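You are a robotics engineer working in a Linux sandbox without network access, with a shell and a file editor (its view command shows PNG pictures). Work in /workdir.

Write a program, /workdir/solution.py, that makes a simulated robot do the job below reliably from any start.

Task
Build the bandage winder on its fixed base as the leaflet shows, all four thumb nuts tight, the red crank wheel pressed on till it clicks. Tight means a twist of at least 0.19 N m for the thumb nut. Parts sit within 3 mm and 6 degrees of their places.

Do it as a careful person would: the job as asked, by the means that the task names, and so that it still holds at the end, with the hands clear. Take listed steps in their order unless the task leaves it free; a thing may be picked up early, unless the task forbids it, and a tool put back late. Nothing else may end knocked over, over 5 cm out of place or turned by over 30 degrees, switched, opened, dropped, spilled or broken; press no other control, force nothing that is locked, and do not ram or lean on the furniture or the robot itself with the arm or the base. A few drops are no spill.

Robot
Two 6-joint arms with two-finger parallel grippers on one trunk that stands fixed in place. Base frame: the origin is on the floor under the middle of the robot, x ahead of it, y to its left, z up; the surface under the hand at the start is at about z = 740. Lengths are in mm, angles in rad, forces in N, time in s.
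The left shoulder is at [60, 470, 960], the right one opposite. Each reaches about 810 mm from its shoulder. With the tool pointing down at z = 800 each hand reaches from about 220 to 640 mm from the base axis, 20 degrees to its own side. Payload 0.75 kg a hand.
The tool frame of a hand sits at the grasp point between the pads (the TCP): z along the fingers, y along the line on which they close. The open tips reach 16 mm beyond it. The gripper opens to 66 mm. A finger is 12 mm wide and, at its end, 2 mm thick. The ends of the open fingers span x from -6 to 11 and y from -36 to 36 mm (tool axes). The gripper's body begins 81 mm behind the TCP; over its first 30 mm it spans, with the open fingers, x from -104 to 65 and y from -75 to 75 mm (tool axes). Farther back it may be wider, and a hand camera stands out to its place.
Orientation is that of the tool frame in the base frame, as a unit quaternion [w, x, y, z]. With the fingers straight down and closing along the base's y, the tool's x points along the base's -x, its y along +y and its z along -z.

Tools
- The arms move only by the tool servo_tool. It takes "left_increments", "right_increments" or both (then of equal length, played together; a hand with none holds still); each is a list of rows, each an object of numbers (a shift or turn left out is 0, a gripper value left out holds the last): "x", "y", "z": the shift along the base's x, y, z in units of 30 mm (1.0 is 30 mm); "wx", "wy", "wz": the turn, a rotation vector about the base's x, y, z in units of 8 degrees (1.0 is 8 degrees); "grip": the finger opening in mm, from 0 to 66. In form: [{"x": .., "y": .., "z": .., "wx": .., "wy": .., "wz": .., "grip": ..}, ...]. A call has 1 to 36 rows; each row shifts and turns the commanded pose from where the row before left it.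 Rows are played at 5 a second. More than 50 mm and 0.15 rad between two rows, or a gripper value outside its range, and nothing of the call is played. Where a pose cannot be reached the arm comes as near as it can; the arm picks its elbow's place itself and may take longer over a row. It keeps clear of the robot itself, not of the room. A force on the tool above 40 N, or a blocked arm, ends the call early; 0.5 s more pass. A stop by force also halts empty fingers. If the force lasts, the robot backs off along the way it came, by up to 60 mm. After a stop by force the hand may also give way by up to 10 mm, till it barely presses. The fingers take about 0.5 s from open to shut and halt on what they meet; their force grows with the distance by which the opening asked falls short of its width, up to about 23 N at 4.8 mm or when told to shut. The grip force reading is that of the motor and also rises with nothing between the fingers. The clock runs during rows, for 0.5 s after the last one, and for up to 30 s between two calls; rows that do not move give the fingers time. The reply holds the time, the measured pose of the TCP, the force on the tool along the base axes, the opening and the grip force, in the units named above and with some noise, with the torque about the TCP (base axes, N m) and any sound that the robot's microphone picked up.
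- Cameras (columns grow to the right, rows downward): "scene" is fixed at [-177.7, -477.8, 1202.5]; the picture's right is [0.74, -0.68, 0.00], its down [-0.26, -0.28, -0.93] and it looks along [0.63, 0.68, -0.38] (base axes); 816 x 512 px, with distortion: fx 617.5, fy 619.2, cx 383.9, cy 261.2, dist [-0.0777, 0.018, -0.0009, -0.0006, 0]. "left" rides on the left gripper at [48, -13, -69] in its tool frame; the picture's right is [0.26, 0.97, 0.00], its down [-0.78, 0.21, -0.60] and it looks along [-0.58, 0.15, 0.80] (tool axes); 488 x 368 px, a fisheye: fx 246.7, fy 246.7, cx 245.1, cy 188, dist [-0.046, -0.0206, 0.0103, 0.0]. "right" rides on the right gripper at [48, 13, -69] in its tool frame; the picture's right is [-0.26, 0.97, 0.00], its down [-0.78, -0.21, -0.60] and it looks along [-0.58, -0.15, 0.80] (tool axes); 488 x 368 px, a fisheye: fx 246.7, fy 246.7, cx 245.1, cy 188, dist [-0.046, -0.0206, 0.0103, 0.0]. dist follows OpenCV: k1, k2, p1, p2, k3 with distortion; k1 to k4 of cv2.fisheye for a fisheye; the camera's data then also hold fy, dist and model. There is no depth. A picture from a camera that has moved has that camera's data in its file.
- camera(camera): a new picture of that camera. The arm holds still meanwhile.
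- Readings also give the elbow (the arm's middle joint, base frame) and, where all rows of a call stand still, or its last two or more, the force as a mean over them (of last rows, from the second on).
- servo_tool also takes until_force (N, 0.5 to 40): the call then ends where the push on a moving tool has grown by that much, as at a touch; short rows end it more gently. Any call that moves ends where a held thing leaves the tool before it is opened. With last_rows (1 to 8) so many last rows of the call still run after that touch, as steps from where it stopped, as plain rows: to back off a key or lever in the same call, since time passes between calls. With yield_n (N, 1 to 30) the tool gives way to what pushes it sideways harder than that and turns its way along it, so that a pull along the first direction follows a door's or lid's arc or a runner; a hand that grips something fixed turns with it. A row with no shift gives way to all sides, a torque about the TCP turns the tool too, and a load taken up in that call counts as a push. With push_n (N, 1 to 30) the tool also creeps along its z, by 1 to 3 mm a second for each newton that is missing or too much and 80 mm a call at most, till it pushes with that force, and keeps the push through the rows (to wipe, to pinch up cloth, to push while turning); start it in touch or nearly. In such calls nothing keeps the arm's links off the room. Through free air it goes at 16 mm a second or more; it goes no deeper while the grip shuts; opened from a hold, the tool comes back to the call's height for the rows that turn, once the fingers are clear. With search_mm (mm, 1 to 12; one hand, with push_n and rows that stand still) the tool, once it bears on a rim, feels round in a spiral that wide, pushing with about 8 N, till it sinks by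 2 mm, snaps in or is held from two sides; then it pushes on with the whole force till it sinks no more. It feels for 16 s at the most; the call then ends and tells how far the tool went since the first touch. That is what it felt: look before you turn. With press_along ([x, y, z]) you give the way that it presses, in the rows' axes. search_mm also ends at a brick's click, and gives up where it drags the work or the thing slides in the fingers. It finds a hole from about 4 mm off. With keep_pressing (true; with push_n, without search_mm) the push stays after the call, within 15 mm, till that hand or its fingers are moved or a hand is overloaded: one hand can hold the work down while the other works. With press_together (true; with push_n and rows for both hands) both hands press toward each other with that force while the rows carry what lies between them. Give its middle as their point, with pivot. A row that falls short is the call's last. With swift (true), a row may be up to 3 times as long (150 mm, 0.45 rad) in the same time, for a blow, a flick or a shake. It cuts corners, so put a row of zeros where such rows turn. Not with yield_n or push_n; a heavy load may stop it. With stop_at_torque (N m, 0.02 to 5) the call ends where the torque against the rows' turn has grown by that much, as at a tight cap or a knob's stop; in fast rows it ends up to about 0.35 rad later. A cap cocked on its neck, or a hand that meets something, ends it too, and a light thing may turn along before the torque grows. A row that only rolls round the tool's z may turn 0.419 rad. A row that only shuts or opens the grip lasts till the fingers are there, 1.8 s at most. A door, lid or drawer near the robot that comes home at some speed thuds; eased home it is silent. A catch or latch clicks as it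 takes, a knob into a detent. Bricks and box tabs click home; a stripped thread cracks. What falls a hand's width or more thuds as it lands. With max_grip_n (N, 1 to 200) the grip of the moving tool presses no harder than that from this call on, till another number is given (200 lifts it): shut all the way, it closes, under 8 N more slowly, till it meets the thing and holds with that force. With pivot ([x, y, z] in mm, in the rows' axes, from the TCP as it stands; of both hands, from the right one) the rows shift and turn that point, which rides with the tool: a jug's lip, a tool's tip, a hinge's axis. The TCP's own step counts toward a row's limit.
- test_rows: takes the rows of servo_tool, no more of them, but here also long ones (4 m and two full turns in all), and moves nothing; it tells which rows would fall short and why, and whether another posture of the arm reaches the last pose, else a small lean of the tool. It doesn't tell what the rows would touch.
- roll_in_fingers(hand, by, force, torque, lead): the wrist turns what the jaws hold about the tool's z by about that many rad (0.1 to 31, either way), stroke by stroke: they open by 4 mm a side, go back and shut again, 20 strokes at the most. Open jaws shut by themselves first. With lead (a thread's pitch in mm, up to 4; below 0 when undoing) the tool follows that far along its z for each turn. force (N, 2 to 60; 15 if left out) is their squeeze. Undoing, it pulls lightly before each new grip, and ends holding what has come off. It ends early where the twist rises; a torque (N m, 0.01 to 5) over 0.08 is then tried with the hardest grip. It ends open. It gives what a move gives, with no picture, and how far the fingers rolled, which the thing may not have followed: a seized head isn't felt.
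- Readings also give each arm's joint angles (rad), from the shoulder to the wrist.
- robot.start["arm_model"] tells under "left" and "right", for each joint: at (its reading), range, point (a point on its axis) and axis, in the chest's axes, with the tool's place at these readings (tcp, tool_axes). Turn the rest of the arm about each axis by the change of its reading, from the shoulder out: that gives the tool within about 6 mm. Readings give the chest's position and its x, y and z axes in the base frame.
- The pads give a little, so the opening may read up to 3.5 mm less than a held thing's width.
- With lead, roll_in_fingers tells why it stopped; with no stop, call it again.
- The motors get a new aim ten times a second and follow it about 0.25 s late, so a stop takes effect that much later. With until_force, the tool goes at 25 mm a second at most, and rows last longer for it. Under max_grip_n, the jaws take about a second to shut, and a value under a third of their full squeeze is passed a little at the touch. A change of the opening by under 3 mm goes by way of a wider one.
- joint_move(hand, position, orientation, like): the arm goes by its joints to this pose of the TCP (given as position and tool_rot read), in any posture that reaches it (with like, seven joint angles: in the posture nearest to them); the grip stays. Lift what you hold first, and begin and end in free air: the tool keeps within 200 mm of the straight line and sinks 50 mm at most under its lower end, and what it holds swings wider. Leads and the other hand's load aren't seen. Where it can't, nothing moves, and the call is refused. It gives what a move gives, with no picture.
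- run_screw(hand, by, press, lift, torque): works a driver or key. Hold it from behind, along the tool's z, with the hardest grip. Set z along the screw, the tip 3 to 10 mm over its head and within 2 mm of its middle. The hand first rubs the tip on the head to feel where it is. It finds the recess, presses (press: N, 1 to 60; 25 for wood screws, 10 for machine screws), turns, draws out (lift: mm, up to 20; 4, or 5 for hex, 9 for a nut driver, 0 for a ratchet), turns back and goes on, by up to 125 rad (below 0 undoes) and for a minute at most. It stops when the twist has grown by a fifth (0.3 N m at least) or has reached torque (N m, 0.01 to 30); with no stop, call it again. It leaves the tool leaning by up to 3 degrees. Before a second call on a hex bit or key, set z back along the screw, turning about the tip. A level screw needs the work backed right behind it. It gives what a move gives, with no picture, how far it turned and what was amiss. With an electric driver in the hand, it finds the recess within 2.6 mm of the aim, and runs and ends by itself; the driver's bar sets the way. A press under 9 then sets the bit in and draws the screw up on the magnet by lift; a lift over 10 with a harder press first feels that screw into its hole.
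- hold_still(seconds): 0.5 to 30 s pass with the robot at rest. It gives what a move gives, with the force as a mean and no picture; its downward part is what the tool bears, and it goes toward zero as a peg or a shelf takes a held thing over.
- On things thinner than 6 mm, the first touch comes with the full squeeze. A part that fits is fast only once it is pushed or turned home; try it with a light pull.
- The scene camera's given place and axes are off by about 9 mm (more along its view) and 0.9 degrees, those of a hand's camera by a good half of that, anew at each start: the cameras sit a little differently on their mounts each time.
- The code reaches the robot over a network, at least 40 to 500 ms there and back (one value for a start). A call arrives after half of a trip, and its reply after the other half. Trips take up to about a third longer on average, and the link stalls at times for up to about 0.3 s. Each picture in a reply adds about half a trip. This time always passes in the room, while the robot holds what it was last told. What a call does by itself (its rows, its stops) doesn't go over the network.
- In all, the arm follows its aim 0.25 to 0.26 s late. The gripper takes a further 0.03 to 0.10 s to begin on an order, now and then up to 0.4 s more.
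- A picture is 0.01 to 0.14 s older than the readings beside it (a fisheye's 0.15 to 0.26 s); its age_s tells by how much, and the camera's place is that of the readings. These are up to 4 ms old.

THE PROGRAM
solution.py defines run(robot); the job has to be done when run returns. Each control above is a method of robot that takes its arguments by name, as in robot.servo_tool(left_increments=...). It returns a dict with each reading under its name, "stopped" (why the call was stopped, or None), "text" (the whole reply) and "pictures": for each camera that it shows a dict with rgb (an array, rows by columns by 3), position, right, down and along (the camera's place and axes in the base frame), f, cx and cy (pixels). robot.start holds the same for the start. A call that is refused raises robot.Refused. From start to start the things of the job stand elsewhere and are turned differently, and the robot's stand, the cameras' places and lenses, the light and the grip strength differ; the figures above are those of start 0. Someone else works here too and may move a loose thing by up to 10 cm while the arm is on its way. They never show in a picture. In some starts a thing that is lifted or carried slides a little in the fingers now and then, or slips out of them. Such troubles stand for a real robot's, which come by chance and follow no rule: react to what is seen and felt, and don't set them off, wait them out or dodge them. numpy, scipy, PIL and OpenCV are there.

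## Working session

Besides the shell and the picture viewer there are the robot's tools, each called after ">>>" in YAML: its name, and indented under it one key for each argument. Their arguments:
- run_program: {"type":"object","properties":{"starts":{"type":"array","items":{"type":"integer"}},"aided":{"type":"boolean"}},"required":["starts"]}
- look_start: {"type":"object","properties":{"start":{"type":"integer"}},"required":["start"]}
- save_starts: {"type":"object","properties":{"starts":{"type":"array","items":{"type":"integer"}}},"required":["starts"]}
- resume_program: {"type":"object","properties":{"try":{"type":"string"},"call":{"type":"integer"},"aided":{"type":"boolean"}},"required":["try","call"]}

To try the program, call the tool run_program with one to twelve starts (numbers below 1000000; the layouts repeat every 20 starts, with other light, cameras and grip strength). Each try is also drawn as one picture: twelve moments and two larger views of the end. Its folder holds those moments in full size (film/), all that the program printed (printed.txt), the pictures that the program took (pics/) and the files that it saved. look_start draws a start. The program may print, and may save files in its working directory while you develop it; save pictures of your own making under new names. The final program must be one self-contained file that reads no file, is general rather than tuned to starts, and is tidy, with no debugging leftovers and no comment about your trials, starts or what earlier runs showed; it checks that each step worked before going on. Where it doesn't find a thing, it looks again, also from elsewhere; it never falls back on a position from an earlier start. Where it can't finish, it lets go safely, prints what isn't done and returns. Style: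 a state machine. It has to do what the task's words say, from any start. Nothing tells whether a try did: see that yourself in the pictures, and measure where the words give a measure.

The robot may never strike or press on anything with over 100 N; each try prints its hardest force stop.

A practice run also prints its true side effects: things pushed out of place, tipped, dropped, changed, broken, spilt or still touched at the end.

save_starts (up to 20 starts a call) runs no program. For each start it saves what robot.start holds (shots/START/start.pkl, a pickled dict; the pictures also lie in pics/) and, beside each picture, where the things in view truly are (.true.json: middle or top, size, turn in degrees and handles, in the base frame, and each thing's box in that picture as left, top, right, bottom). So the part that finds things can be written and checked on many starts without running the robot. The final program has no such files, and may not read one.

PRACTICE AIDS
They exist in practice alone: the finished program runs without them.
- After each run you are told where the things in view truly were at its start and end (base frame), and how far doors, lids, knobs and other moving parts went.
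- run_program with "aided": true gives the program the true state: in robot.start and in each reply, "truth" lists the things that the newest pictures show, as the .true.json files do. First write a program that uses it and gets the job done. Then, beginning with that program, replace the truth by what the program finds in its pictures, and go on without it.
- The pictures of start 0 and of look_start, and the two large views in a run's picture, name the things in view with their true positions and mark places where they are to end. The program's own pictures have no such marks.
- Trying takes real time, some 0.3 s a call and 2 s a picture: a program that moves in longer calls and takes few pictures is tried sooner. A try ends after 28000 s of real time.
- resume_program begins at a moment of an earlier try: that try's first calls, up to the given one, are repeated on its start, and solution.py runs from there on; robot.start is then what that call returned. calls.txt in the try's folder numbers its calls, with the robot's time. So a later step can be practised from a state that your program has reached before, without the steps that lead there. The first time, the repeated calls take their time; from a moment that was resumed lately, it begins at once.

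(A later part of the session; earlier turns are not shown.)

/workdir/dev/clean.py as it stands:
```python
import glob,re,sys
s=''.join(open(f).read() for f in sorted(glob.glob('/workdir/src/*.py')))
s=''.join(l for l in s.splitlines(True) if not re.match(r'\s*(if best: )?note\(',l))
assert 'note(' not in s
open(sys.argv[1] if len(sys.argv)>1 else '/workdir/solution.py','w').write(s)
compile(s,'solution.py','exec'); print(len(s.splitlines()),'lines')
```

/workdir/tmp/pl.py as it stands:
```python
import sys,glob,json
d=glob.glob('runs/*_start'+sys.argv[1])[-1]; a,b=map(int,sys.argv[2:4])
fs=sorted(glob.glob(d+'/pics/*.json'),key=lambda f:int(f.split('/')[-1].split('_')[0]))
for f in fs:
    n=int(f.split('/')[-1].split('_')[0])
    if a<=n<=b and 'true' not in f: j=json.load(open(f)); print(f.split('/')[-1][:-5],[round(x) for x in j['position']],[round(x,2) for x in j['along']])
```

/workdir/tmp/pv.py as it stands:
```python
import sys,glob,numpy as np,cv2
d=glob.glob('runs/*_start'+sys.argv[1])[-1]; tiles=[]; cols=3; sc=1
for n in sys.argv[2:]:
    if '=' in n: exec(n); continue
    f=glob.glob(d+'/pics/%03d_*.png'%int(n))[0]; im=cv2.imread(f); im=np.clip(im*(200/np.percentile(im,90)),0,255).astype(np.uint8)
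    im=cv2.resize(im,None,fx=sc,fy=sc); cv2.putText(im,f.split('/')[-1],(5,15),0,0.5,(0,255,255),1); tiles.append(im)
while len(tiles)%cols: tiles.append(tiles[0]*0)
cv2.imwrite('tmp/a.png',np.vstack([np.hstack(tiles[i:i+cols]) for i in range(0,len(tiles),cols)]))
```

```bash
cd /workdir && ls runs/020_start47 runs/020_start47/pics runs/018_start0/pics 2>&1 | head -20; df -h . | tail -1; python dev/clean.py && python tmp/unused.py solution.py; wc -l solution.py; diff bak/solution_028.py solution.py; cp -r src bak/src_030; cp solution.py bak/solution_030.py
```

```text
ls: cannot access 'runs/020_start47/pics': No such file or directory
ls: cannot access 'runs/018_start0/pics': No such file or directory
runs/020_start47:
calls.txt
film.png
notes.txt
pre
printed.txt
solution.py
state_0000_survey.pkl
state_0022_choose.pkl
state_0022_fetch.pkl
state_0023_pick.pkl
state_0031_stop_over.pkl
state_0038_choose.pkl
state_0038_fetch.pkl
state_0039_pick.pkl
state_0048_stop_over.pkl
state_0056_choose.pkl
state_0056_fetch.pkl
/dev/vda        252G  6.3G   75G   8% /
2147 lines
longest line 128 0
2147 solution.py
1310c1310
<         """Fits a part afresh in a near picture; what is not there after all is dismissed."""
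---
>         """Fits a part afresh in a near picture; what is neither there nor found close by is dismissed."""
1314,1315c1314,1316
<         if part.state != "loose" and self.may_lean(part):
<             self.search_askew(arm, Plan(picture), part.put(None, before))
---
>         if part.state != "loose":
>             part.put(None, before)
>             self.search(arm, picture)
1325c1326,1327
<         places = [T for T in places if not any(kind == part.kind and norm(T[:2, 3] - spot) < 15 for kind, spot in self.decoys)]
---
>         decoys = [spot for kind, spot in self.decoys if kind == part.kind and strictness == 1]
>         places = [T for T in places if all(norm(T[:2, 3] - spot) > 15 for spot in decoys)]
1362c1364
<             merit = evidence if part.kind == "bearing" else share
---
>             merit = evidence if part.kind in ("bearing", "rack") else share
1380c1382
<         """Whether the middle of a thing lies within the bounds of another."""
---
>         """Whether the middle of a thing lies within the bounds of another.  Small ones fit between the rack's rails."""
1386,1387c1388,1390
<                 if np.all((point > other.model.points.min(axis=0) - 4) & (point < other.model.points.max(axis=0) + 4)):
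<                     return True
---
>                 for piece in other.model.solids if other is self.rack and part.model.radius < 70 else [other.model]:
>                     if np.all((point > piece.points.min(axis=0) - 4) & (point < piece.points.max(axis=0) + 4)):
>                         return True
```

>>> run_program:
  starts: [75,76,77,78,90]

```text
start 75: the program ran to its end; ended at 2273 s after 952 calls; force stops 0; side effects: none; picture: runs/032_start75/film.png
truly, at the start (base frame, mm): winder cheek middle [405.0, -25.0, 768.0], turned 87.0 degrees; brass bearing middle [689.0, 289.0, 750.0], turned -164.0 degrees; clamp bar middle [577.0, -146.0, 746.0], turned -85.0 degrees; winder cheek middle [548.0, -65.0, 768.0], turned 91.0 degrees; brass bearing middle [645.0, 120.0, 750.0], turned -58.0 degrees; clamp bar middle [521.0, -200.0, 746.0], turned -90.0 degrees; guide roller middle [426.0, 374.0, 760.0], turned -13.0 degrees; guide roller middle [465.0, 365.0, 760.0], turned -13.0 degrees; guide roller middle [504.0, 357.0, 760.0], turned -13.0 degrees; winder spindle middle [541.0, 338.0, 761.0], turned -13.0 degrees; thumb nut middle [595.0, -297.0, 748.0], turned -38.0 degrees; thumb nut middle [339.0, -215.0, 748.0], turned 78.0 degrees; thumb nut middle [366.0, 124.0, 748.0], turned -34.0 degrees; thumb nut middle [374.0, -140.0, 748.0], turned -156.0 degrees; crank wheel middle [307.0, 444.0, 762.0], turned -127.0 degrees; notched rest middle [485.0, 361.0, 751.0], turned -103.0 degrees
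truly, at the end (base frame, mm): winder cheek middle [490.0, 191.0, 786.0], turned -90.0 degrees; clamp bar middle [490.0, 49.0, 820.0], turned 90.0 degrees; winder cheek middle [490.0, 50.0, 786.0], turned -90.0 degrees; brass bearing middle [527.0, 191.0, 804.0], turned -90.0 degrees; clamp bar middle [490.0, 190.0, 820.0], turned -90.0 degrees; guide roller middle [490.0, 118.0, 804.0], turned -180.0 degrees; guide roller middle [442.0, 119.0, 804.0], turned -180.0 degrees; guide roller middle [466.0, 120.0, 786.0], turned -180.0 degrees; winder spindle middle [528.0, 112.0, 807.0], turned 0.0 degrees; thumb nut middle [420.0, 190.0, 834.0], turned 65.0 degrees; thumb nut middle [420.0, 50.0, 834.0], turned 60.0 degrees; thumb nut middle [560.0, 50.0, 834.0], turned -59.0 degrees; thumb nut middle [560.0, 190.0, 834.0], turned -85.0 degrees; crank wheel middle [528.0, 11.0, 807.0], turned -180.0 degrees; solution cup middle [380.0, -385.0, 758.0], turned -90.0 degrees; tank seal middle [380.0, -480.0, 747.0], turned -90.0 degrees
The far right nut holds against 0.62 N m.
The far left nut holds against 0.73 N m.
The near right nut holds against 0.56 N m.
The near left nut holds against 0.56 N m.
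The winder is built.

start 76: the program ran to its end; ended at 2119 s after 883 calls; force stops 0; side effects: none; picture: runs/032_start76/film.png
truly, at the start (base frame, mm): winder cheek middle [360.0, -92.0, 768.0], turned -107.0 degrees; brass bearing middle [323.0, 246.0, 750.0], turned -131.0 degrees; clamp bar middle [577.0, 36.0, 746.0], turned 161.0 degrees; winder cheek middle [642.0, -127.0, 768.0], turned -105.0 degrees; brass bearing middle [614.0, 150.0, 750.0], turned 68.0 degrees; clamp bar middle [485.0, -305.0, 746.0], turned -69.0 degrees; guide roller middle [416.0, 330.0, 760.0], turned 13.0 degrees; guide roller middle [455.0, 339.0, 760.0], turned 13.0 degrees; guide roller middle [494.0, 348.0, 760.0], turned 13.0 degrees; winder spindle middle [535.0, 347.0, 761.0], turned 13.0 degrees; thumb nut middle [297.0, 154.0, 748.0], turned 51.0 degrees; thumb nut middle [351.0, -231.0, 748.0], turned -2.0 degrees; thumb nut middle [481.0, -174.0, 748.0], turned 88.0 degrees; thumb nut middle [297.0, 30.0, 748.0], turned 46.0 degrees; crank wheel middle [321.0, 386.0, 762.0], turned -11.0 degrees; round face mask middle [425.0, -435.0, 767.0], turned 90.0 degrees
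truly, at the end (base frame, mm): winder cheek middle [440.0, 140.0, 786.0], turned -90.0 degrees; clamp bar middle [440.0, 139.0, 820.0], turned 90.0 degrees; winder cheek middle [441.0, 0.0, 786.0], turned -90.0 degrees; brass bearing middle [477.0, 140.0, 804.0], turned 90.0 degrees; clamp bar middle [441.0, 0.0, 820.0], turned 90.0 degrees; guide roller middle [393.0, 70.0, 804.0], turned 180.0 degrees; guide roller middle [417.0, 69.0, 786.0], turned 0.0 degrees; guide roller middle [441.0, 69.0, 804.0], turned 0.0 degrees; winder spindle middle [478.0, 61.0, 807.0], turned 1.0 degrees; thumb nut middle [510.0, 140.0, 834.0], turned 90.0 degrees; thumb nut middle [370.0, 0.0, 834.0], turned -83.0 degrees; thumb nut middle [370.0, 140.0, 834.0], turned 136.0 degrees; crank wheel middle [479.0, -39.0, 807.0], turned 1.0 degrees; solution cup middle [330.0, -435.0, 758.0], turned -90.0 degrees; tank seal middle [330.0, -530.0, 747.0], turned -90.0 degrees; round face mask middle [425.0, -435.0, 767.0], turned 90.0 degrees
Trouble in carry: the left arm stopped in row 1 (left hand): the held thing left the tool; the commanded pose is now the measured one.
The far right nut holds against 0.63 N m.
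The far left nut holds against 0.56 N m.
The near right nut holds against 0.46 N m.
The near left nut holds against 0.54 N m.
The winder is built.

start 77: the program ran to its end; ended at 2232 s after 1024 calls; force stops 0; side effects: none; picture: runs/032_start77/film.png
truly, at the start (base frame, mm): winder cheek middle [487.0, -38.0, 768.0], turned -88.0 degrees; brass bearing middle [323.0, 488.0, 750.0], turned -144.0 degrees; clamp bar middle [519.0, -177.0, 746.0], turned -74.0 degrees; winder cheek middle [505.0, -87.0, 768.0], turned -81.0 degrees; brass bearing middle [332.0, 108.0, 750.0], turned -104.0 degrees; clamp bar middle [566.0, -294.0, 746.0], turned 90.0 degrees; guide roller middle [402.0, 345.0, 760.0], turned 5.0 degrees; guide roller middle [442.0, 349.0, 760.0], turned 5.0 degrees; guide roller middle [482.0, 352.0, 760.0], turned 5.0 degrees; winder spindle middle [523.0, 346.0, 761.0], turned 5.0 degrees; thumb nut middle [634.0, 172.0, 748.0], turned -43.0 degrees; thumb nut middle [363.0, 18.0, 748.0], turned -158.0 degrees; thumb nut middle [294.0, 7.0, 748.0], turned -32.0 degrees; thumb nut middle [369.0, -27.0, 748.0], turned 4.0 degrees; crank wheel middle [521.0, 509.0, 762.0], turned -55.0 degrees; notched rest middle [463.0, 351.0, 751.0], turned -85.0 degrees
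truly, at the end (base frame, mm): winder cheek middle [490.0, 49.0, 786.0], turned -90.0 degrees; brass bearing middle [526.0, 49.0, 804.0], turned 90.0 degrees; clamp bar middle [490.0, 189.0, 820.0], turned 90.0 degrees; winder cheek middle [490.0, 189.0, 786.0], turned -90.0 degrees; brass bearing middle [527.0, 190.0, 804.0], turned -90.0 degrees; clamp bar middle [490.0, 49.0, 820.0], turned 90.0 degrees; guide roller middle [490.0, 119.0, 804.0], turned 0.0 degrees; guide roller middle [442.0, 118.0, 804.0], turned 0.0 degrees; guide roller middle [466.0, 118.0, 786.0], turned 0.0 degrees; winder spindle middle [526.0, 109.0, 807.0], turned 0.0 degrees; thumb nut middle [420.0, 190.0, 834.0], turned -60.0 degrees; thumb nut middle [560.0, 190.0, 834.0], turned -118.0 degrees; thumb nut middle [560.0, 50.0, 834.0], turned 92.0 degrees; thumb nut middle [420.0, 50.0, 834.0], turned 131.0 degrees; crank wheel middle [526.0, 9.0, 807.0], turned 180.0 degrees; solution cup middle [380.0, -385.0, 758.0], turned -90.0 degrees
Trouble in pick: the fingers missed the nut.
Trouble in pick: the fingers missed the nut.
Trouble in pick: the fingers missed the nut.
Trouble in pick: the fingers missed the nut.
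Trouble in pick: the fingers missed the nut.
The far right nut holds against 0.56 N m.
The far left nut holds against 0.51 N m.
The near right nut holds against 0.53 N m.
The near left nut holds against 0.54 N m.
The winder is built.

start 78: the program ran to its end; ended at 2483 s after 958 calls; force stops 0; side effects: none; picture: runs/032_start78/film.png
truly, at the start (base frame, mm): winder cheek middle [589.0, -135.0, 768.0], turned 177.0 degrees; brass bearing middle [284.0, 78.0, 750.0], turned -100.0 degrees; clamp bar middle [300.0, -180.0, 746.0], turned -177.0 degrees; winder cheek middle [436.0, -113.0, 768.0], turned -92.0 degrees; brass bearing middle [362.0, 227.0, 750.0], turned -141.0 degrees; clamp bar middle [455.0, -339.0, 746.0], turned -90.0 degrees; guide roller middle [447.0, 266.0, 760.0], turned 14.0 degrees; guide roller middle [486.0, 276.0, 760.0], turned 14.0 degrees; guide roller middle [525.0, 286.0, 760.0], turned 14.0 degrees; winder spindle middle [566.0, 285.0, 761.0], turned 14.0 degrees; thumb nut middle [577.0, 40.0, 748.0], turned -147.0 degrees; thumb nut middle [447.0, -225.0, 748.0], turned -51.0 degrees; thumb nut middle [531.0, -53.0, 748.0], turned 94.0 degrees; thumb nut middle [283.0, -332.0, 748.0], turned -115.0 degrees; crank wheel middle [346.0, 440.0, 762.0], turned 26.0 degrees; notched rest middle [506.0, 281.0, 751.0], turned -76.0 degrees
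truly, at the end (base frame, mm): winder cheek middle [440.0, 0.0, 786.0], turned -90.0 degrees; brass bearing middle [478.0, 140.0, 804.0], turned -90.0 degrees; clamp bar middle [440.0, 140.0, 820.0], turned -90.0 degrees; winder cheek middle [441.0, 140.0, 786.0], turned -90.0 degrees; brass bearing middle [478.0, 0.0, 804.0], turned 90.0 degrees; clamp bar middle [440.0, 0.0, 820.0], turned 90.0 degrees; guide roller middle [393.0, 69.0, 804.0], turned 0.0 degrees; guide roller middle [417.0, 68.0, 786.0], turned 0.0 degrees; guide roller middle [441.0, 68.0, 804.0], turned 0.0 degrees; winder spindle middle [477.0, 60.0, 807.0], turned -180.0 degrees; thumb nut middle [370.0, 0.0, 834.0], turned -31.0 degrees; thumb nut middle [510.0, 0.0, 834.0], turned -88.0 degrees; thumb nut middle [370.0, 140.0, 834.0], turned 94.0 degrees; thumb nut middle [510.0, 140.0, 834.0], turned -179.0 degrees; crank wheel middle [478.0, -40.0, 807.0], turned -180.0 degrees; solution cup middle [330.0, -435.0, 758.0], turned -90.0 degrees
The far right nut holds against 0.67 N m.
Trouble in pick: the nut is not where it was.
The far left nut holds against 0.61 N m.
The near right nut holds against 0.71 N m.
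The near left nut holds against 0.59 N m.
The winder is built.

start 90: the program ran to its end; ended at 2075 s after 896 calls; force stops 0; side effects: none; picture: runs/032_start90/film.png
truly, at the start (base frame, mm): winder cheek middle [552.0, -76.0, 768.0], turned -102.0 degrees; brass bearing middle [401.0, 291.0, 750.0], turned -3.0 degrees; clamp bar middle [501.0, -171.0, 746.0], turned 67.0 degrees; winder cheek middle [269.0, 58.0, 768.0], turned 33.0 degrees; brass bearing middle [372.0, 380.0, 750.0], turned -122.0 degrees; clamp bar middle [568.0, -296.0, 746.0], turned 130.0 degrees; guide roller middle [462.0, 332.0, 760.0], turned 2.0 degrees; guide roller middle [502.0, 333.0, 760.0], turned 2.0 degrees; guide roller middle [542.0, 335.0, 760.0], turned 2.0 degrees; winder spindle middle [582.0, 326.0, 761.0], turned 2.0 degrees; thumb nut middle [335.0, -200.0, 748.0], turned 148.0 degrees; thumb nut middle [317.0, 190.0, 748.0], turned 29.0 degrees; thumb nut middle [421.0, -277.0, 748.0], turned -125.0 degrees; thumb nut middle [357.0, -303.0, 748.0], turned 147.0 degrees; crank wheel middle [267.0, 360.0, 762.0], turned 112.0 degrees; notched rest middle [522.0, 334.0, 751.0], turned -88.0 degrees
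truly, at the end (base frame, mm): winder cheek middle [440.0, 0.0, 786.0], turned -90.0 degrees; clamp bar middle [440.0, 140.0, 820.0], turned -90.0 degrees; winder cheek middle [440.0, 140.0, 786.0], turned -90.0 degrees; brass bearing middle [477.0, 140.0, 804.0], turned -90.0 degrees; clamp bar middle [440.0, 0.0, 820.0], turned 90.0 degrees; guide roller middle [393.0, 69.0, 804.0], turned 180.0 degrees; guide roller middle [441.0, 69.0, 804.0], turned 0.0 degrees; winder spindle middle [477.0, 60.0, 807.0], turned 1.0 degrees; thumb nut middle [510.0, 140.0, 834.0], turned -111.0 degrees; thumb nut middle [510.0, 0.0, 834.0], turned 98.0 degrees; thumb nut middle [370.0, 140.0, 834.0], turned 145.0 degrees; thumb nut middle [370.0, 0.0, 834.0], turned 153.0 degrees; crank wheel middle [478.0, -40.0, 807.0], turned 1.0 degrees; solution cup middle [330.0, -435.0, 758.0], turned -90.0 degrees; tank seal middle [330.0, -530.0, 747.0], turned -90.0 degrees; round face mask middle [425.0, -435.0, 767.0], turned 90.0 degrees
The far right nut holds against 0.67 N m.
The far left nut holds against 0.55 N m.
The near right nut holds against 0.61 N m.
The near left nut holds against 0.50 N m.
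The winder is built.
```

```bash
cd /workdir; cat tmp/endv.py; python tmp/endv.py 75 76 77 78 90; python tmp/pl.py 77 30 200 | awk '{printf "%s %s %s %s | ", $1,$2,$3,$4} END {print ""}'
```

```text
import sys,glob,json,numpy as np,cv2
rows=[]
for r in sys.argv[1:]:
    d=sorted(glob.glob('runs/*_start'+r))[-1]; fs=sorted(glob.glob(d+'/pics/*.png'),key=lambda f:int(f.split('/')[-1].split('_')[0]))
    ns=[int(f.split('/')[-1].split('_')[0]) for f in fs]; z=[json.load(open(f[:-3]+'json'))['position'][2] for f in fs]
    checks=[fs[i] for i in range(1,len(fs)) if ns[i]-ns[i-1]>14 and z[i]-z[i-1]>25 and z[i]>880]
    tiles=[]
    for f in checks[-4:]+fs[-1:]:
        im=cv2.imread(f); im=np.clip(255*(im/np.percentile(im,97))**0.8,0,255).astype(np.uint8)[:260,70:420].copy()
        cv2.putText(im,r+' '+f.split('/')[-1],(5,252),0,0.5,(0,255,255),1); tiles.append(im)
    while len(tiles)<5: tiles.append(tiles[0]*0)
    rows.append(np.hstack(tiles))
cv2.imwrite('tmp/a.png',np.vstack(rows))
033_left [535, 184, 856] | 035_left [548, 181, 813] | 043_left [547, 180, 838] | 045_left [533, 185, 856] | 048_left [547, 182, 812] | 056_left [546, 181, 838] | 058_left [534, 186, 856] | 061_left [548, 181, 810] | 068_left [547, 182, 837] | 071_left [534, 185, 853] | 073_left [549, 181, 812] | 080_left [547, 181, 837] | 083_left [535, 187, 855] | 085_left [549, 182, 813] | 092_left [550, 178, 836] | 096_right [427, -83, 917] | 099_right [428, -82, 874] | 106_right [294, -28, 876] | 111_right [290, -27, 902] | 117_left [347, -68, 940] | 119_left [355, -74, 900] | 126_left [496, 195, 991] | 128_left [498, 194, 978] | 131_left [496, 194, 962] | 134_left [495, 194, 950] | 139_left [497, 192, 892] | 143_left [488, 190, 942] | 149_right [471, -40, 942] | 151_right [474, -38, 893] | 158_right [310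, -95, 891] | 163_right [312, -89, 914] | 167_left [329, -100, 941] | 169_left [326, -108, 896] | 177_left [496, 54, 996] | 179_left [496, 54, 982] | 183_left [496, 53, 964] | 185_left [496, 53, 950] | 191_left [496, 52, 894] | 194_left [488, 52, 941] | 198_left [493, 305, 907] | 200_left [492, 304, 862] | 
```

View /workdir/tmp/a.png

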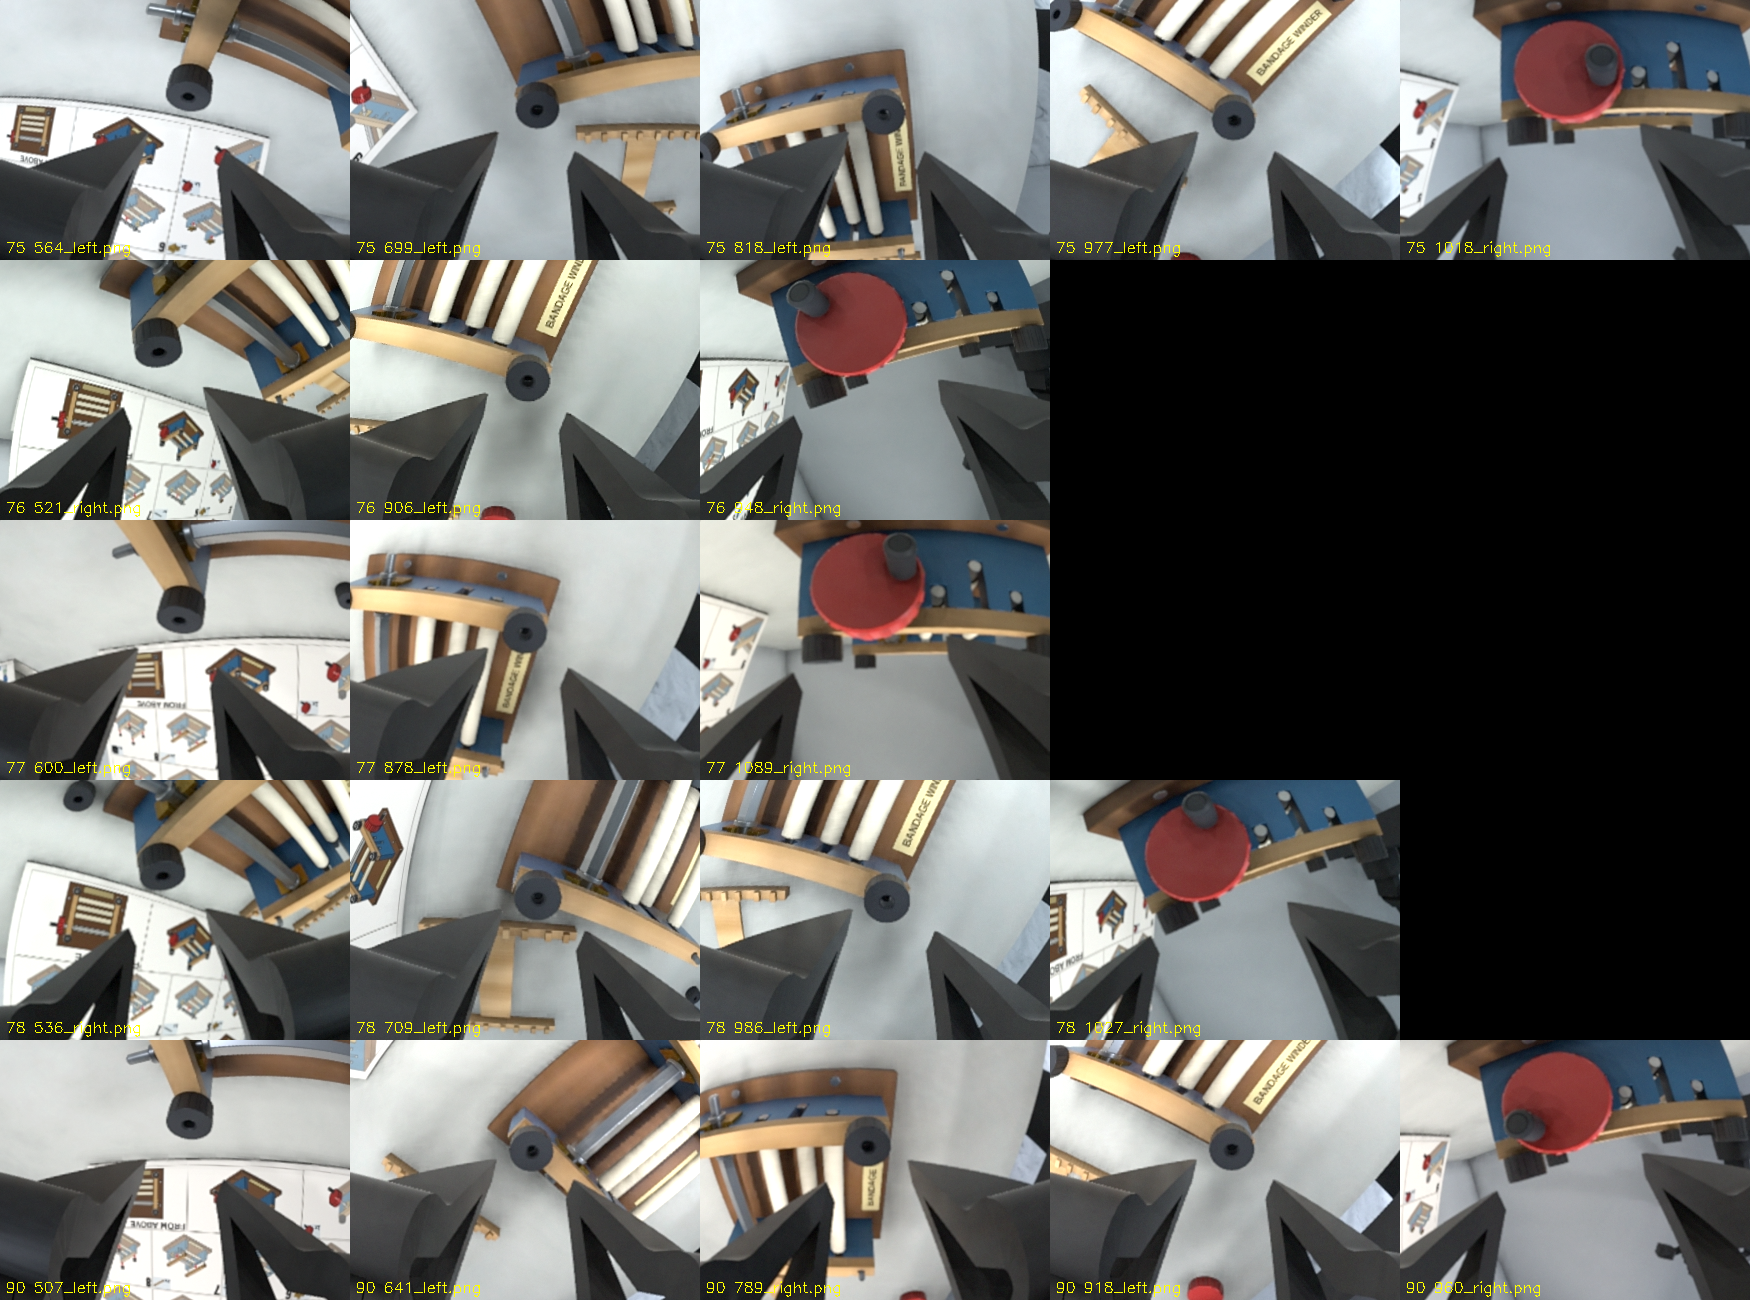

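```bash
cd /workdir && python tmp/pv.py 77 33 35 43 48 56 61 73 85 92; python tmp/pl.py 77 400 1000 | awk '{printf "%s %s %s %s | ", $1,$2,$3,$4} END {print ""}'; python tmp/pl.py 77 33 36; cat src/f_plan.py
```

```text
405_left [496, 53, 963] | 407_left [496, 53, 949] | 410_left [496, 52, 933] | 413_left [496, 52, 921] | 415_left [497, 51, 919] | 418_left [485, 52, 964] | 420_left [371, 84, 846] | 422_left [360, 72, 804] | 429_left [477, 30, 904] | 431_left [475, 29, 887] | 437_left [476, 29, 871] | 441_left [557, 156, 911] | 443_left [467, 28, 909] | 459_left [477, 29, 873] | 475_left [478, 30, 873] | 488_left [477, 30, 871] | 518_left [478, 30, 872] | 565_left [478, 29, 870] | 600_left [471, 105, 913] | 602_left [303, 33, 891] | 605_left [306, 32, 848] | 611_left [532, 139, 940] | 613_left [531, 138, 926] | 616_left [532, 138, 913] | 620_left [584, 247, 960] | 623_left [530, 135, 951] | 633_left [533, 138, 911] | 640_left [530, 137, 911] | 648_left [530, 136, 910] | 668_left [531, 137, 909] | 702_left [531, 138, 908] | 736_left [531, 137, 907] | 748_left [501, 162, 957] | 750_left [363, 38, 893] | 752_left [364, 32, 847] | 759_left [408, -5, 941] | 761_left [406, -5, 927] | 764_left [405, -6, 912] | 768_left [480, 70, 956] | 772_left [444, 10, 956] | 780_left [444, 11, 922] | 786_left [445, 10, 921] | 792_left [444, 9, 920] | 799_left [444, 10, 919] | 829_left [444, 10, 918] | 860_left [445, 9, 918] | 878_left [427, 5, 969] | 880_left [565, 176, 885] | 882_left [570, 170, 846] | 890_left [534, 398, 846] | 895_left [525, 399, 871] | 898_left [594, 356, 897] | 900_left [595, 356, 850] | 906_left [454, 157, 949] | 908_left [454, 157, 935] | 911_left [455, 156, 920] | 916_left [472, 181, 967] | 919_left [453, 156, 954] | 927_left [455, 157, 922] | 934_left [454, 156, 920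] | 940_left [454, 156, 919] | 971_left [456, 157, 919] | 
033_left [535, 184, 856] [0.93, -0.11, -0.35]
035_left [548, 181, 813] [0.93, -0.11, -0.35]


# ---------------------------------------------------------------------------------------------
# Choosing an arm, a grasp and, where one grasp will not do, a place to put a part down in between
# ---------------------------------------------------------------------------------------------
TILTS = (0, 10, 20, 27, 34, 40, 45, 49, -10, -20, -28, -35, -41, -46)
ALL_TURNS = turn("z", range(0, 360, 10))
ROLLS = turn("y", [0, -12, 12, -24, 24])
ONCE = turn("z", [0])
# A grip: the width between the fingers; the spots that they take, each with what speaks against seating
# the part so; and the hand's yaws.
Grip = namedtuple("Grip", "width spots yaws")
# How a part is handled: its grips, of which only the first brings it on; the turns that leave it the same
# on the table and in its seat, or for a fallen part those that set it up; and the points that go into the seat.
Handling = namedtuple("Handling", "grips lying seated feet", defaults=[None])
ALONG, ACROSS = (0, 180), (90, 270)
HOLES, JOURNALS, MIDDLE = [(a * STUD_PLACE, 0, 0) for a in BOTH], [(0, a * STUD_PLACE, 0) for a in BOTH], [(0, 0, 0)]
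BAR_SPOTS = [(0, 0)] + [(a * x, cost) for x, cost in ((20, 0.3), (42, 2), (66, 9)) for a in BOTH]
FLAT_CHEEK = Grip(55.8, [(x, 0, 9.5, 0) for x in (-64, -36, 15, 64)], ALONG)
HANDLING = {
    "cheek": Handling([Grip(15.8, [(-12, 0, 44, 0), (15, 0, 44, 0.3), (-36, 0, 44, 1.5),
                                   (-64, 0, 44, 9), (64, 0, 44, 9)], ALONG)],
                      ONCE, ONCE, HOLES),
    "roller": Handling([Grip(13.8, [(0, 0, 1, 0), (0, -20, 1, 0.3), (0, 20, 1, 0.3)], ACROSS)],
                       ROLLS, np.vstack([half @ ROLLS for half in HALF_TURNS]), JOURNALS),
    "bearing": Handling([Grip(22.8, [(0, 0, 10, 0), (-7, 0, 13, 0.8), (7, 0, 13, 0.8)], ALONG),
                         Grip(31.8, [(0, a * 10, 11, 0) for a in BOTH], ACROSS)],
                        ONCE, HALF_TURNS, [(a * 11, 0, 0) for a in BOTH]),
    "spindle": Handling([Grip(14.6, [(0, -5, 1, 0), (0, -25, 1, 0.3), (0, 15, 1, 0.3)], ACROSS)], ROLLS, ROLLS, JOURNALS),
    "bar": Handling([Grip(15.8, [(x, 0, 9.5, cost) for x, cost in BAR_SPOTS], ALONG)], ONCE, HALF_TURNS, HOLES),
    "nut": Handling([Grip(24.6, [(0, 0, 11, 0)], (0,))], ALL_TURNS, ALL_TURNS, MIDDLE),
    "wheel": Handling([Grip(51.8, [(0, 0, 11, 0)], (0,))], ALL_TURNS, ALL_TURNS, MIDDLE),
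    "cheek on its right": Handling([Grip(34.3, [(65.75, -20, 9.5, 0)], ACROSS), FLAT_CHEEK], ONCE, turn("x", [-90])),
    "cheek on its left": Handling([Grip(34.3, [(65.75, 20, 9.5, 0)], ACROSS), FLAT_CHEEK], ONCE, turn("x", [90])),
    "bar on its side": Handling([Grip(11.85, [(x, 0, 13, cost) for x, cost in BAR_SPOTS], ALONG)], ONCE, turn("x", [-48, 48])),
    "bearing on its side": Handling([Grip(31.8, [(0, -1, 18, 0)], ACROSS)], ONCE, turn("x", [-90])),
    "bearing on its end": Handling([Grip(22.8, [(1, 0, 19, 0)], ALONG)], ONCE, turn("y", [-90])),
    "bearing upside down": Handling([Grip(22.8, [(0, 0, 10, 0)], ALONG)], HALF_TURNS, turn("y", [-90])),
    "nut on its side": Handling([Grip(24.6, [(0, -3, 15, 0)], ACROSS)], ONCE, turn("x", [-90])),
    "nut upside down": Handling([Grip(24.6, [(0, 0, 11, 0)], ACROSS)], ALL_TURNS, turn("x", [-90]), MIDDLE),
    "wheel on its rim": Handling([Grip(51.8, [(1.5, 0, 26, 0)], ALONG)], ONCE, turn("y", [-90])),
    "wheel upside down": Handling([Grip(51.8, [(0, 0, 22.4, 0)], ALONG)], ONCE, turn("y", [90]))}
PICK_GAP, RELEASE_GAP = 14.0, 8.0       # by so much the fingers open wider than the part
# goal is the hand's pose to take a part with, and span the opening at which the fingers meet it; grasp is
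# that pose in the part's axes, and width the opening, once they have lined it up; direct tells whether
# the part goes straight to its seat or, if it has fallen, is set up.
Route = namedtuple("Route", "cost arm goal span grasp width direct skewed")


@functools.cache
def grasps(lie):
    """Poses of the hand in the axes of a part, its widths there, and what speaks against taking it and seating it so."""
    found = []
    for spare, grip in enumerate(HANDLING[lie].grips):
        for (*spot, cost), yaw, tilt in itertools.product(grip.spots, grip.yaws, TILTS):
            found.append((flat(*spot, yaw) @ turn("y", -tilt) @ DOWN @ shift(*-PAD), grip.width,
                          (tilt / 40) ** 2 + 0.1 * cost + 2 * spare, np.inf if spare else (tilt / 40) ** 2 + cost))
    return [np.array(column) for column in zip(*found)]


def longest_run(flags):
    """The longest run of true flags in each row, which is taken as a ring."""
    run = longest = np.zeros(len(flags))
    for column in np.tile(flags, 2).T:
        run = (run + 1) * column
        longest = np.maximum(longest, run)
    return np.minimum(longest, flags.shape[1])


def backed(T, distance):
    """Poses of the hand, drawn back halfway between straight up and its own axis."""
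    way = (0, 0, 1) - T[..., :3, 2]
    T = T.copy()
    T[..., :3, 3] += distance * way / np.linalg.norm(way, axis=-1, keepdims=True)
    return T


def skew(T, lean, yaw):
    """Poses of the hand, leaned toward a finger and turned about the upright, both about the pads."""
    about = spin("z", np.arctan2(-T[..., 0, 1], T[..., 1, 1]))
    about[..., :3, 3] = T[..., :3, :3] @ PAD + T[..., :3, 3]
    return about @ turn("z", yaw) @ turn("x", lean) @ inv(about) @ T


class Room:
    """The heights of all that stands on the table, but for one part."""

    MARGINS = (2, 4, 6, 9, 14, 24)

    def __init__(self, world, without):
        tops = np.zeros_like(world.strangers)
        for part in world.known():
            own = np.zeros_like(tops)
            for solid in sorted(part.model.solids, key=lambda solid: apply(part.T, solid.points)[:, 2].max()):
                points = apply(part.T, solid.points)
                fill(own, (points[:, :2] - (AREA_X[0], AREA_Y[0])) / CELL, points[:, 2].max() - TABLE)
            if part.state == "loose":
                world.strangers[cv2.dilate(own, disc(6)) > 0] = 0
            if part is not without:
                tops = np.maximum(tops, own)
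        self.tops, self.strangers = (np.dstack([cv2.dilate(heights, disc(int(margin / CELL) - 1)) for margin in self.MARGINS])
                                     for heights in (tops, world.strangers))

    def clearance(self, points, maps):
        """By how much points clear the things in maps, up to the widest margin."""
        (rows, columns), heights = cells(points), points[..., 2] - TABLE
        widest, clearance = maps[rows, columns, -1], np.full(heights.shape, float(self.MARGINS[-1]))
        near = (widest > 0) & (heights - widest < self.MARGINS[-1])
        tops = maps[rows[near], columns[near]]
        clearance[near] = np.minimum(self.MARGINS, np.where(tops > 0, heights[near, None] - tops, np.inf)).max(axis=1)
        return clearance

    def crowding(self, poses, points):
        """What speaks against a hand at each of the poses."""
        points, body = apply(poses, points), points[:, 2] < -20
        parts, strangers = self.clearance(points, self.tops), self.clearance(points, self.strangers).min(axis=1)
        parts[:, body] = np.minimum(parts[:, body], points[:, body, 2] - TABLE) - 3
        parts = parts.min(axis=1)
        return np.where(parts > 0.5, 3 / np.maximum(parts, 0.5), np.inf) + 6 * ramp(strangers, 24, 0) ** 2


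class Planner:
    """Plans for the part that a step of the job takes."""

    DETOUR = 2.5

    def __init__(self, world, part, step):
        self.world, self.part, self.room = world, part, Room(world, part)
        self.seat, self.depth = world.plate.T @ step.seat, step.depth
        self.handling = HANDLING[part.lie]
        self.grasps, self.widths, self.oddness, unfitness = grasps(part.lie)
        self.width = self.widths[0]
        if part.lie in FALLS:
            steep = (self.handling.seated @ self.grasps[:, None])[..., 2, 2].min(axis=1) < -np.cos(50 * DEG)
            self.onward = dict.fromkeys(world.arms, np.where(steep, unfitness, np.inf))
        else:
            self.onward = {arm: self.seating(arm, self.grasps).min(axis=1) + unfitness for arm in world.arms}

    def costs(self, arm, poses, opening, way=(0, 0, 30), crowded=True):
        """What speaks against hand poses at which a part is gripped or let go; way is where the part comes from."""
        flats = poses.reshape(-1, 4, 4)
        costs = arm.strain(flats) + 5 * flats[:, 2, 1] ** 2
        chosen = np.flatnonzero(np.isfinite(costs))
        flats, points = flats[chosen], arm.points(opening)
        costs[chosen] += 0.3 * np.maximum(arm.strain(shift(*way) @ flats), arm.strain(backed(flats, 50)))
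        if crowded and len(chosen):
            costs[chosen] += np.maximum(*[self.room.crowding(backed(flats, back), points) for back in (0, 30)])
        return costs.reshape(poses.shape[:-2])

    def taking(self, T, grasps):
        """Hand poses (grasps x turns) that take the part from T."""
        return (T @ self.handling.lying)[..., None, :, :, :] @ grasps[:, None]

    def seating(self, arm, grasps):
        """What speaks against the hand poses (grasps x turns) that put the part into its seat."""
        poses = self.seat @ self.handling.seated @ grasps[:, None]
        costs = self.costs(arm, poses, self.width + RELEASE_GAP, self.seat[:3, 2] * (self.depth + 10))
        if self.part.kind == "nut":
            costs = costs + 16 / np.maximum(longest_run(costs < 6), 0.5)[:, None]
        return costs

    def stroke(self, arm, grasp):
        """The first and last yaw of the longest clockwise turn that this grasp can give a nut on its stud."""
        yaws = np.arange(360, -360, -5)
        free = self.costs(arm, self.seat @ turn("z", yaws) @ grasp, self.width + PICK_GAP) < 6
        runs = [list(run) for is_free, run in itertools.groupby(range(len(yaws)), free.__getitem__) if is_free]
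        if not runs:
            raise Trouble("the hand cannot turn the nut")
        return yaws[max(runs, key=len)][[0, -1]]

    def routes(self, lean=0, yaw=0):
        """A leaning hand has one finger higher than the other, which may pass over a low part."""
        skewed = bool(lean or yaw)
        poses = skew(self.taking(self.part.T, self.grasps), lean, yaw)
        spans = (self.widths + 14 * abs(np.sin(yaw * DEG))) / np.cos(yaw * DEG)
        bites = np.percentile(self.part.model.skin[:, 2], 84) - self.part.model.underside - spans * abs(np.sin(lean * DEG))
        detours = (self.DETOUR + min(costs.min() for costs in self.onward.values()) + self.oddness
                   + (lean / 20) ** 2 + (yaw / 30) ** 2 + np.where(spans < OPEN - 8, 10 * ramp(bites, 6, 0) ** 2, np.inf))
        for arm in self.world.arms:
            costs = self.costs(arm, poses, min(spans[0] + PICK_GAP, OPEN))
            for k, (turned, cost) in enumerate(zip(costs.argmin(axis=1), costs.min(axis=1))):
                taken = arm, poses[k, turned], spans[k], self.grasps[k], self.widths[k]
                if not skewed:
                    yield Route(cost + self.onward[arm][k], *taken, True, skewed)
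                if self.part.kind not in RACK_AXIS:
                    yield Route(cost + detours[k], *taken, False, skewed)

    def route(self, skewed):
        """The best route with a hand that is square to the part, or with one that is skewed."""
        yaws = (0, -15, 15, -30, 30, -45, 45, -58, 58) if len(self.handling.lying) == 1 else (0,)
        skews = itertools.product((0, -8, 8, -15, 15, -21, 21, -28, 28), yaws) if skewed else [(0, 0)]
        routes = sorted((route for angles in skews for route in self.routes(*angles)), key=lambda route: route.cost)
        for route in routes[:8]:
            if not np.isfinite(route.cost) or route.direct or np.isfinite(self.stopover(route.arm, route.grasp)[0]):
                return route
        return next(route for route in routes if route.direct)

    def stopover(self, arm, grasp, setting_up=False):
        """A free place on the table that this grasp reaches and a better one takes the part on from.

        Tells its cost, the place, and the turn that the part is given there.
        """
        model, world = self.part.model, self.world
        turns = np.array([laid(model, T) for T in self.handling.seated]) if setting_up else self.handling.lying
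        places = np.array([flat(x, y, TABLE - model.underside, yaw) for x in range(290, 600, 30) for y in range(-280, 420, 30)
                           for yaw in (range(0, 360, 30) if len(turns) < len(ALL_TURNS) else [0])])
        outline = apply(places, model.skin[::3]) * (1, 1, 0) + (0, 0, TABLE)
        room = np.minimum(self.room.clearance(outline, self.room.tops),
                          self.room.clearance(outline, self.room.strangers)).min(axis=1)
        ahead = outline[..., 0] - world.plate.T[0, 3]
        free = (room >= 9) & np.all((ahead > BENCH_FRONT + 20) & (ahead < LEAFLET - 20) & (outline[..., 0] > 255), axis=1)
        places, tightness = places[free], 1.5 * ramp(room[free], 24, 9) + 5 * world.behind_plate(places[free])
        useful = [(other, np.argsort(costs)[:6]) for other, costs in self.onward.items()]

        def totals(places, crowded):
            opening = self.width + PICK_GAP
            here = self.costs(arm, places[:, None] @ turns @ grasp, opening, crowded=crowded)
            if setting_up:
                return here + np.minimum(arm.strain(places @ shift(z=50) @ DOWN),
                                         arm.strain(places @ shift(z=50) @ DOWN @ HALF_TURNS[1]))[:, None]
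            on = [(self.costs(other, self.taking(places[:, None], self.grasps[best]), opening, crowded=crowded).min(axis=2)
                   + self.onward[other][best]).min(axis=1) for other, best in useful]
            return here + np.min(on, axis=0)[:, None]

        likely = np.argsort(totals(places, False).min(axis=1) + tightness + np.arange(len(places)) * 0.013 % 0.1)[:30]
        costs = totals(places[likely], True) + tightness[likely, None]
        place, turned = np.unravel_index(costs.argmin(), costs.shape)
        return costs[place, turned], places[likely[place]], turns[turned]


def vantage(arms, point, yaw):
    """An arm and a pose of its hand that has a point in view, if it can be from about that side."""
    yaws, tilts = (grid.ravel() for grid in np.meshgrid(np.arange(0, 360, 15), (-30, -15, 0, 15, 30)))
    poses = shift(*point) @ turn("z", yaws) @ turn("y", -tilts) @ DOWN @ shift(20, 0, -190)
    costs = np.array([arm.strain(poses) - np.cos((yaws - yaw) * DEG) + (tilts / 30) ** 2 for arm in arms])
    side, best = np.unravel_index(costs.argmin(), costs.shape)
    return arms[side], poses[best]


def best_route(planners):
    """The best route for any of several like parts, and its planner.  A skewed hand is the last resort."""
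    for skewed in (False, True):
        route, planner = min(((planner.route(skewed), planner) for planner in planners), key=lambda plan: plan[0].cost)
        if route.cost < 5 + Planner.DETOUR + min(costs.min() for costs in planner.onward.values()):
            break
    return route, planner
```

View /workdir/tmp/a.png

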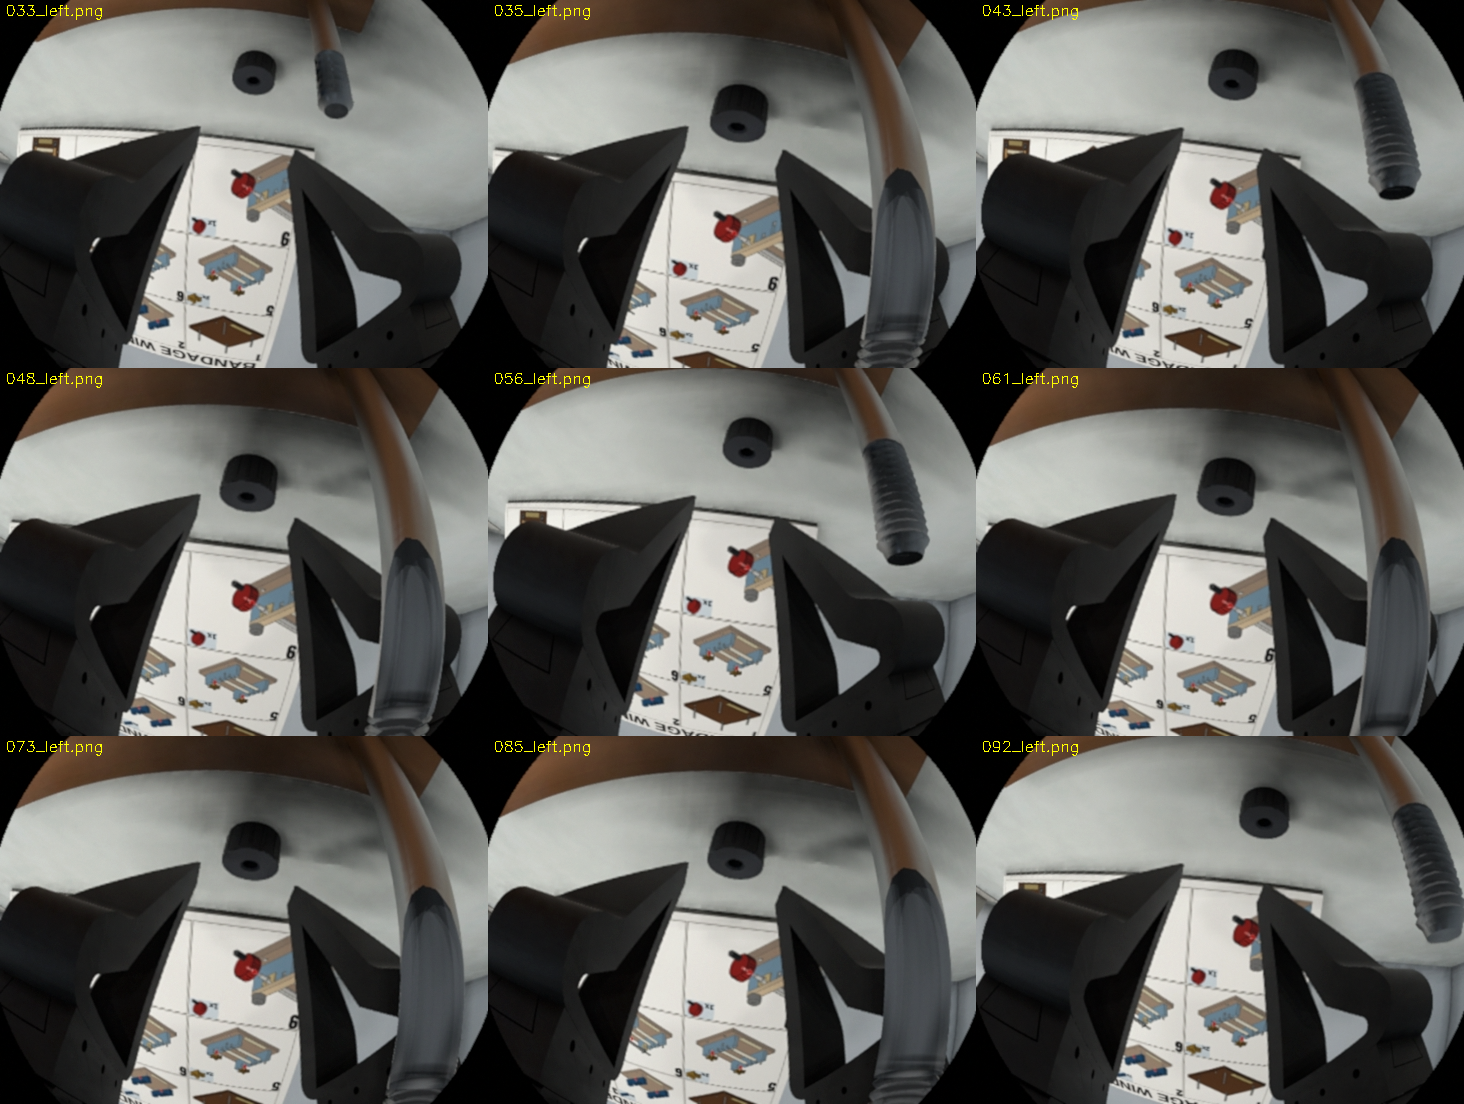

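>>> save_starts:
  starts: [77]

```text
shots/77: start.pkl, pics/000_scene.true.json, pics/000_right.true.json, pics/000_left.true.json
```

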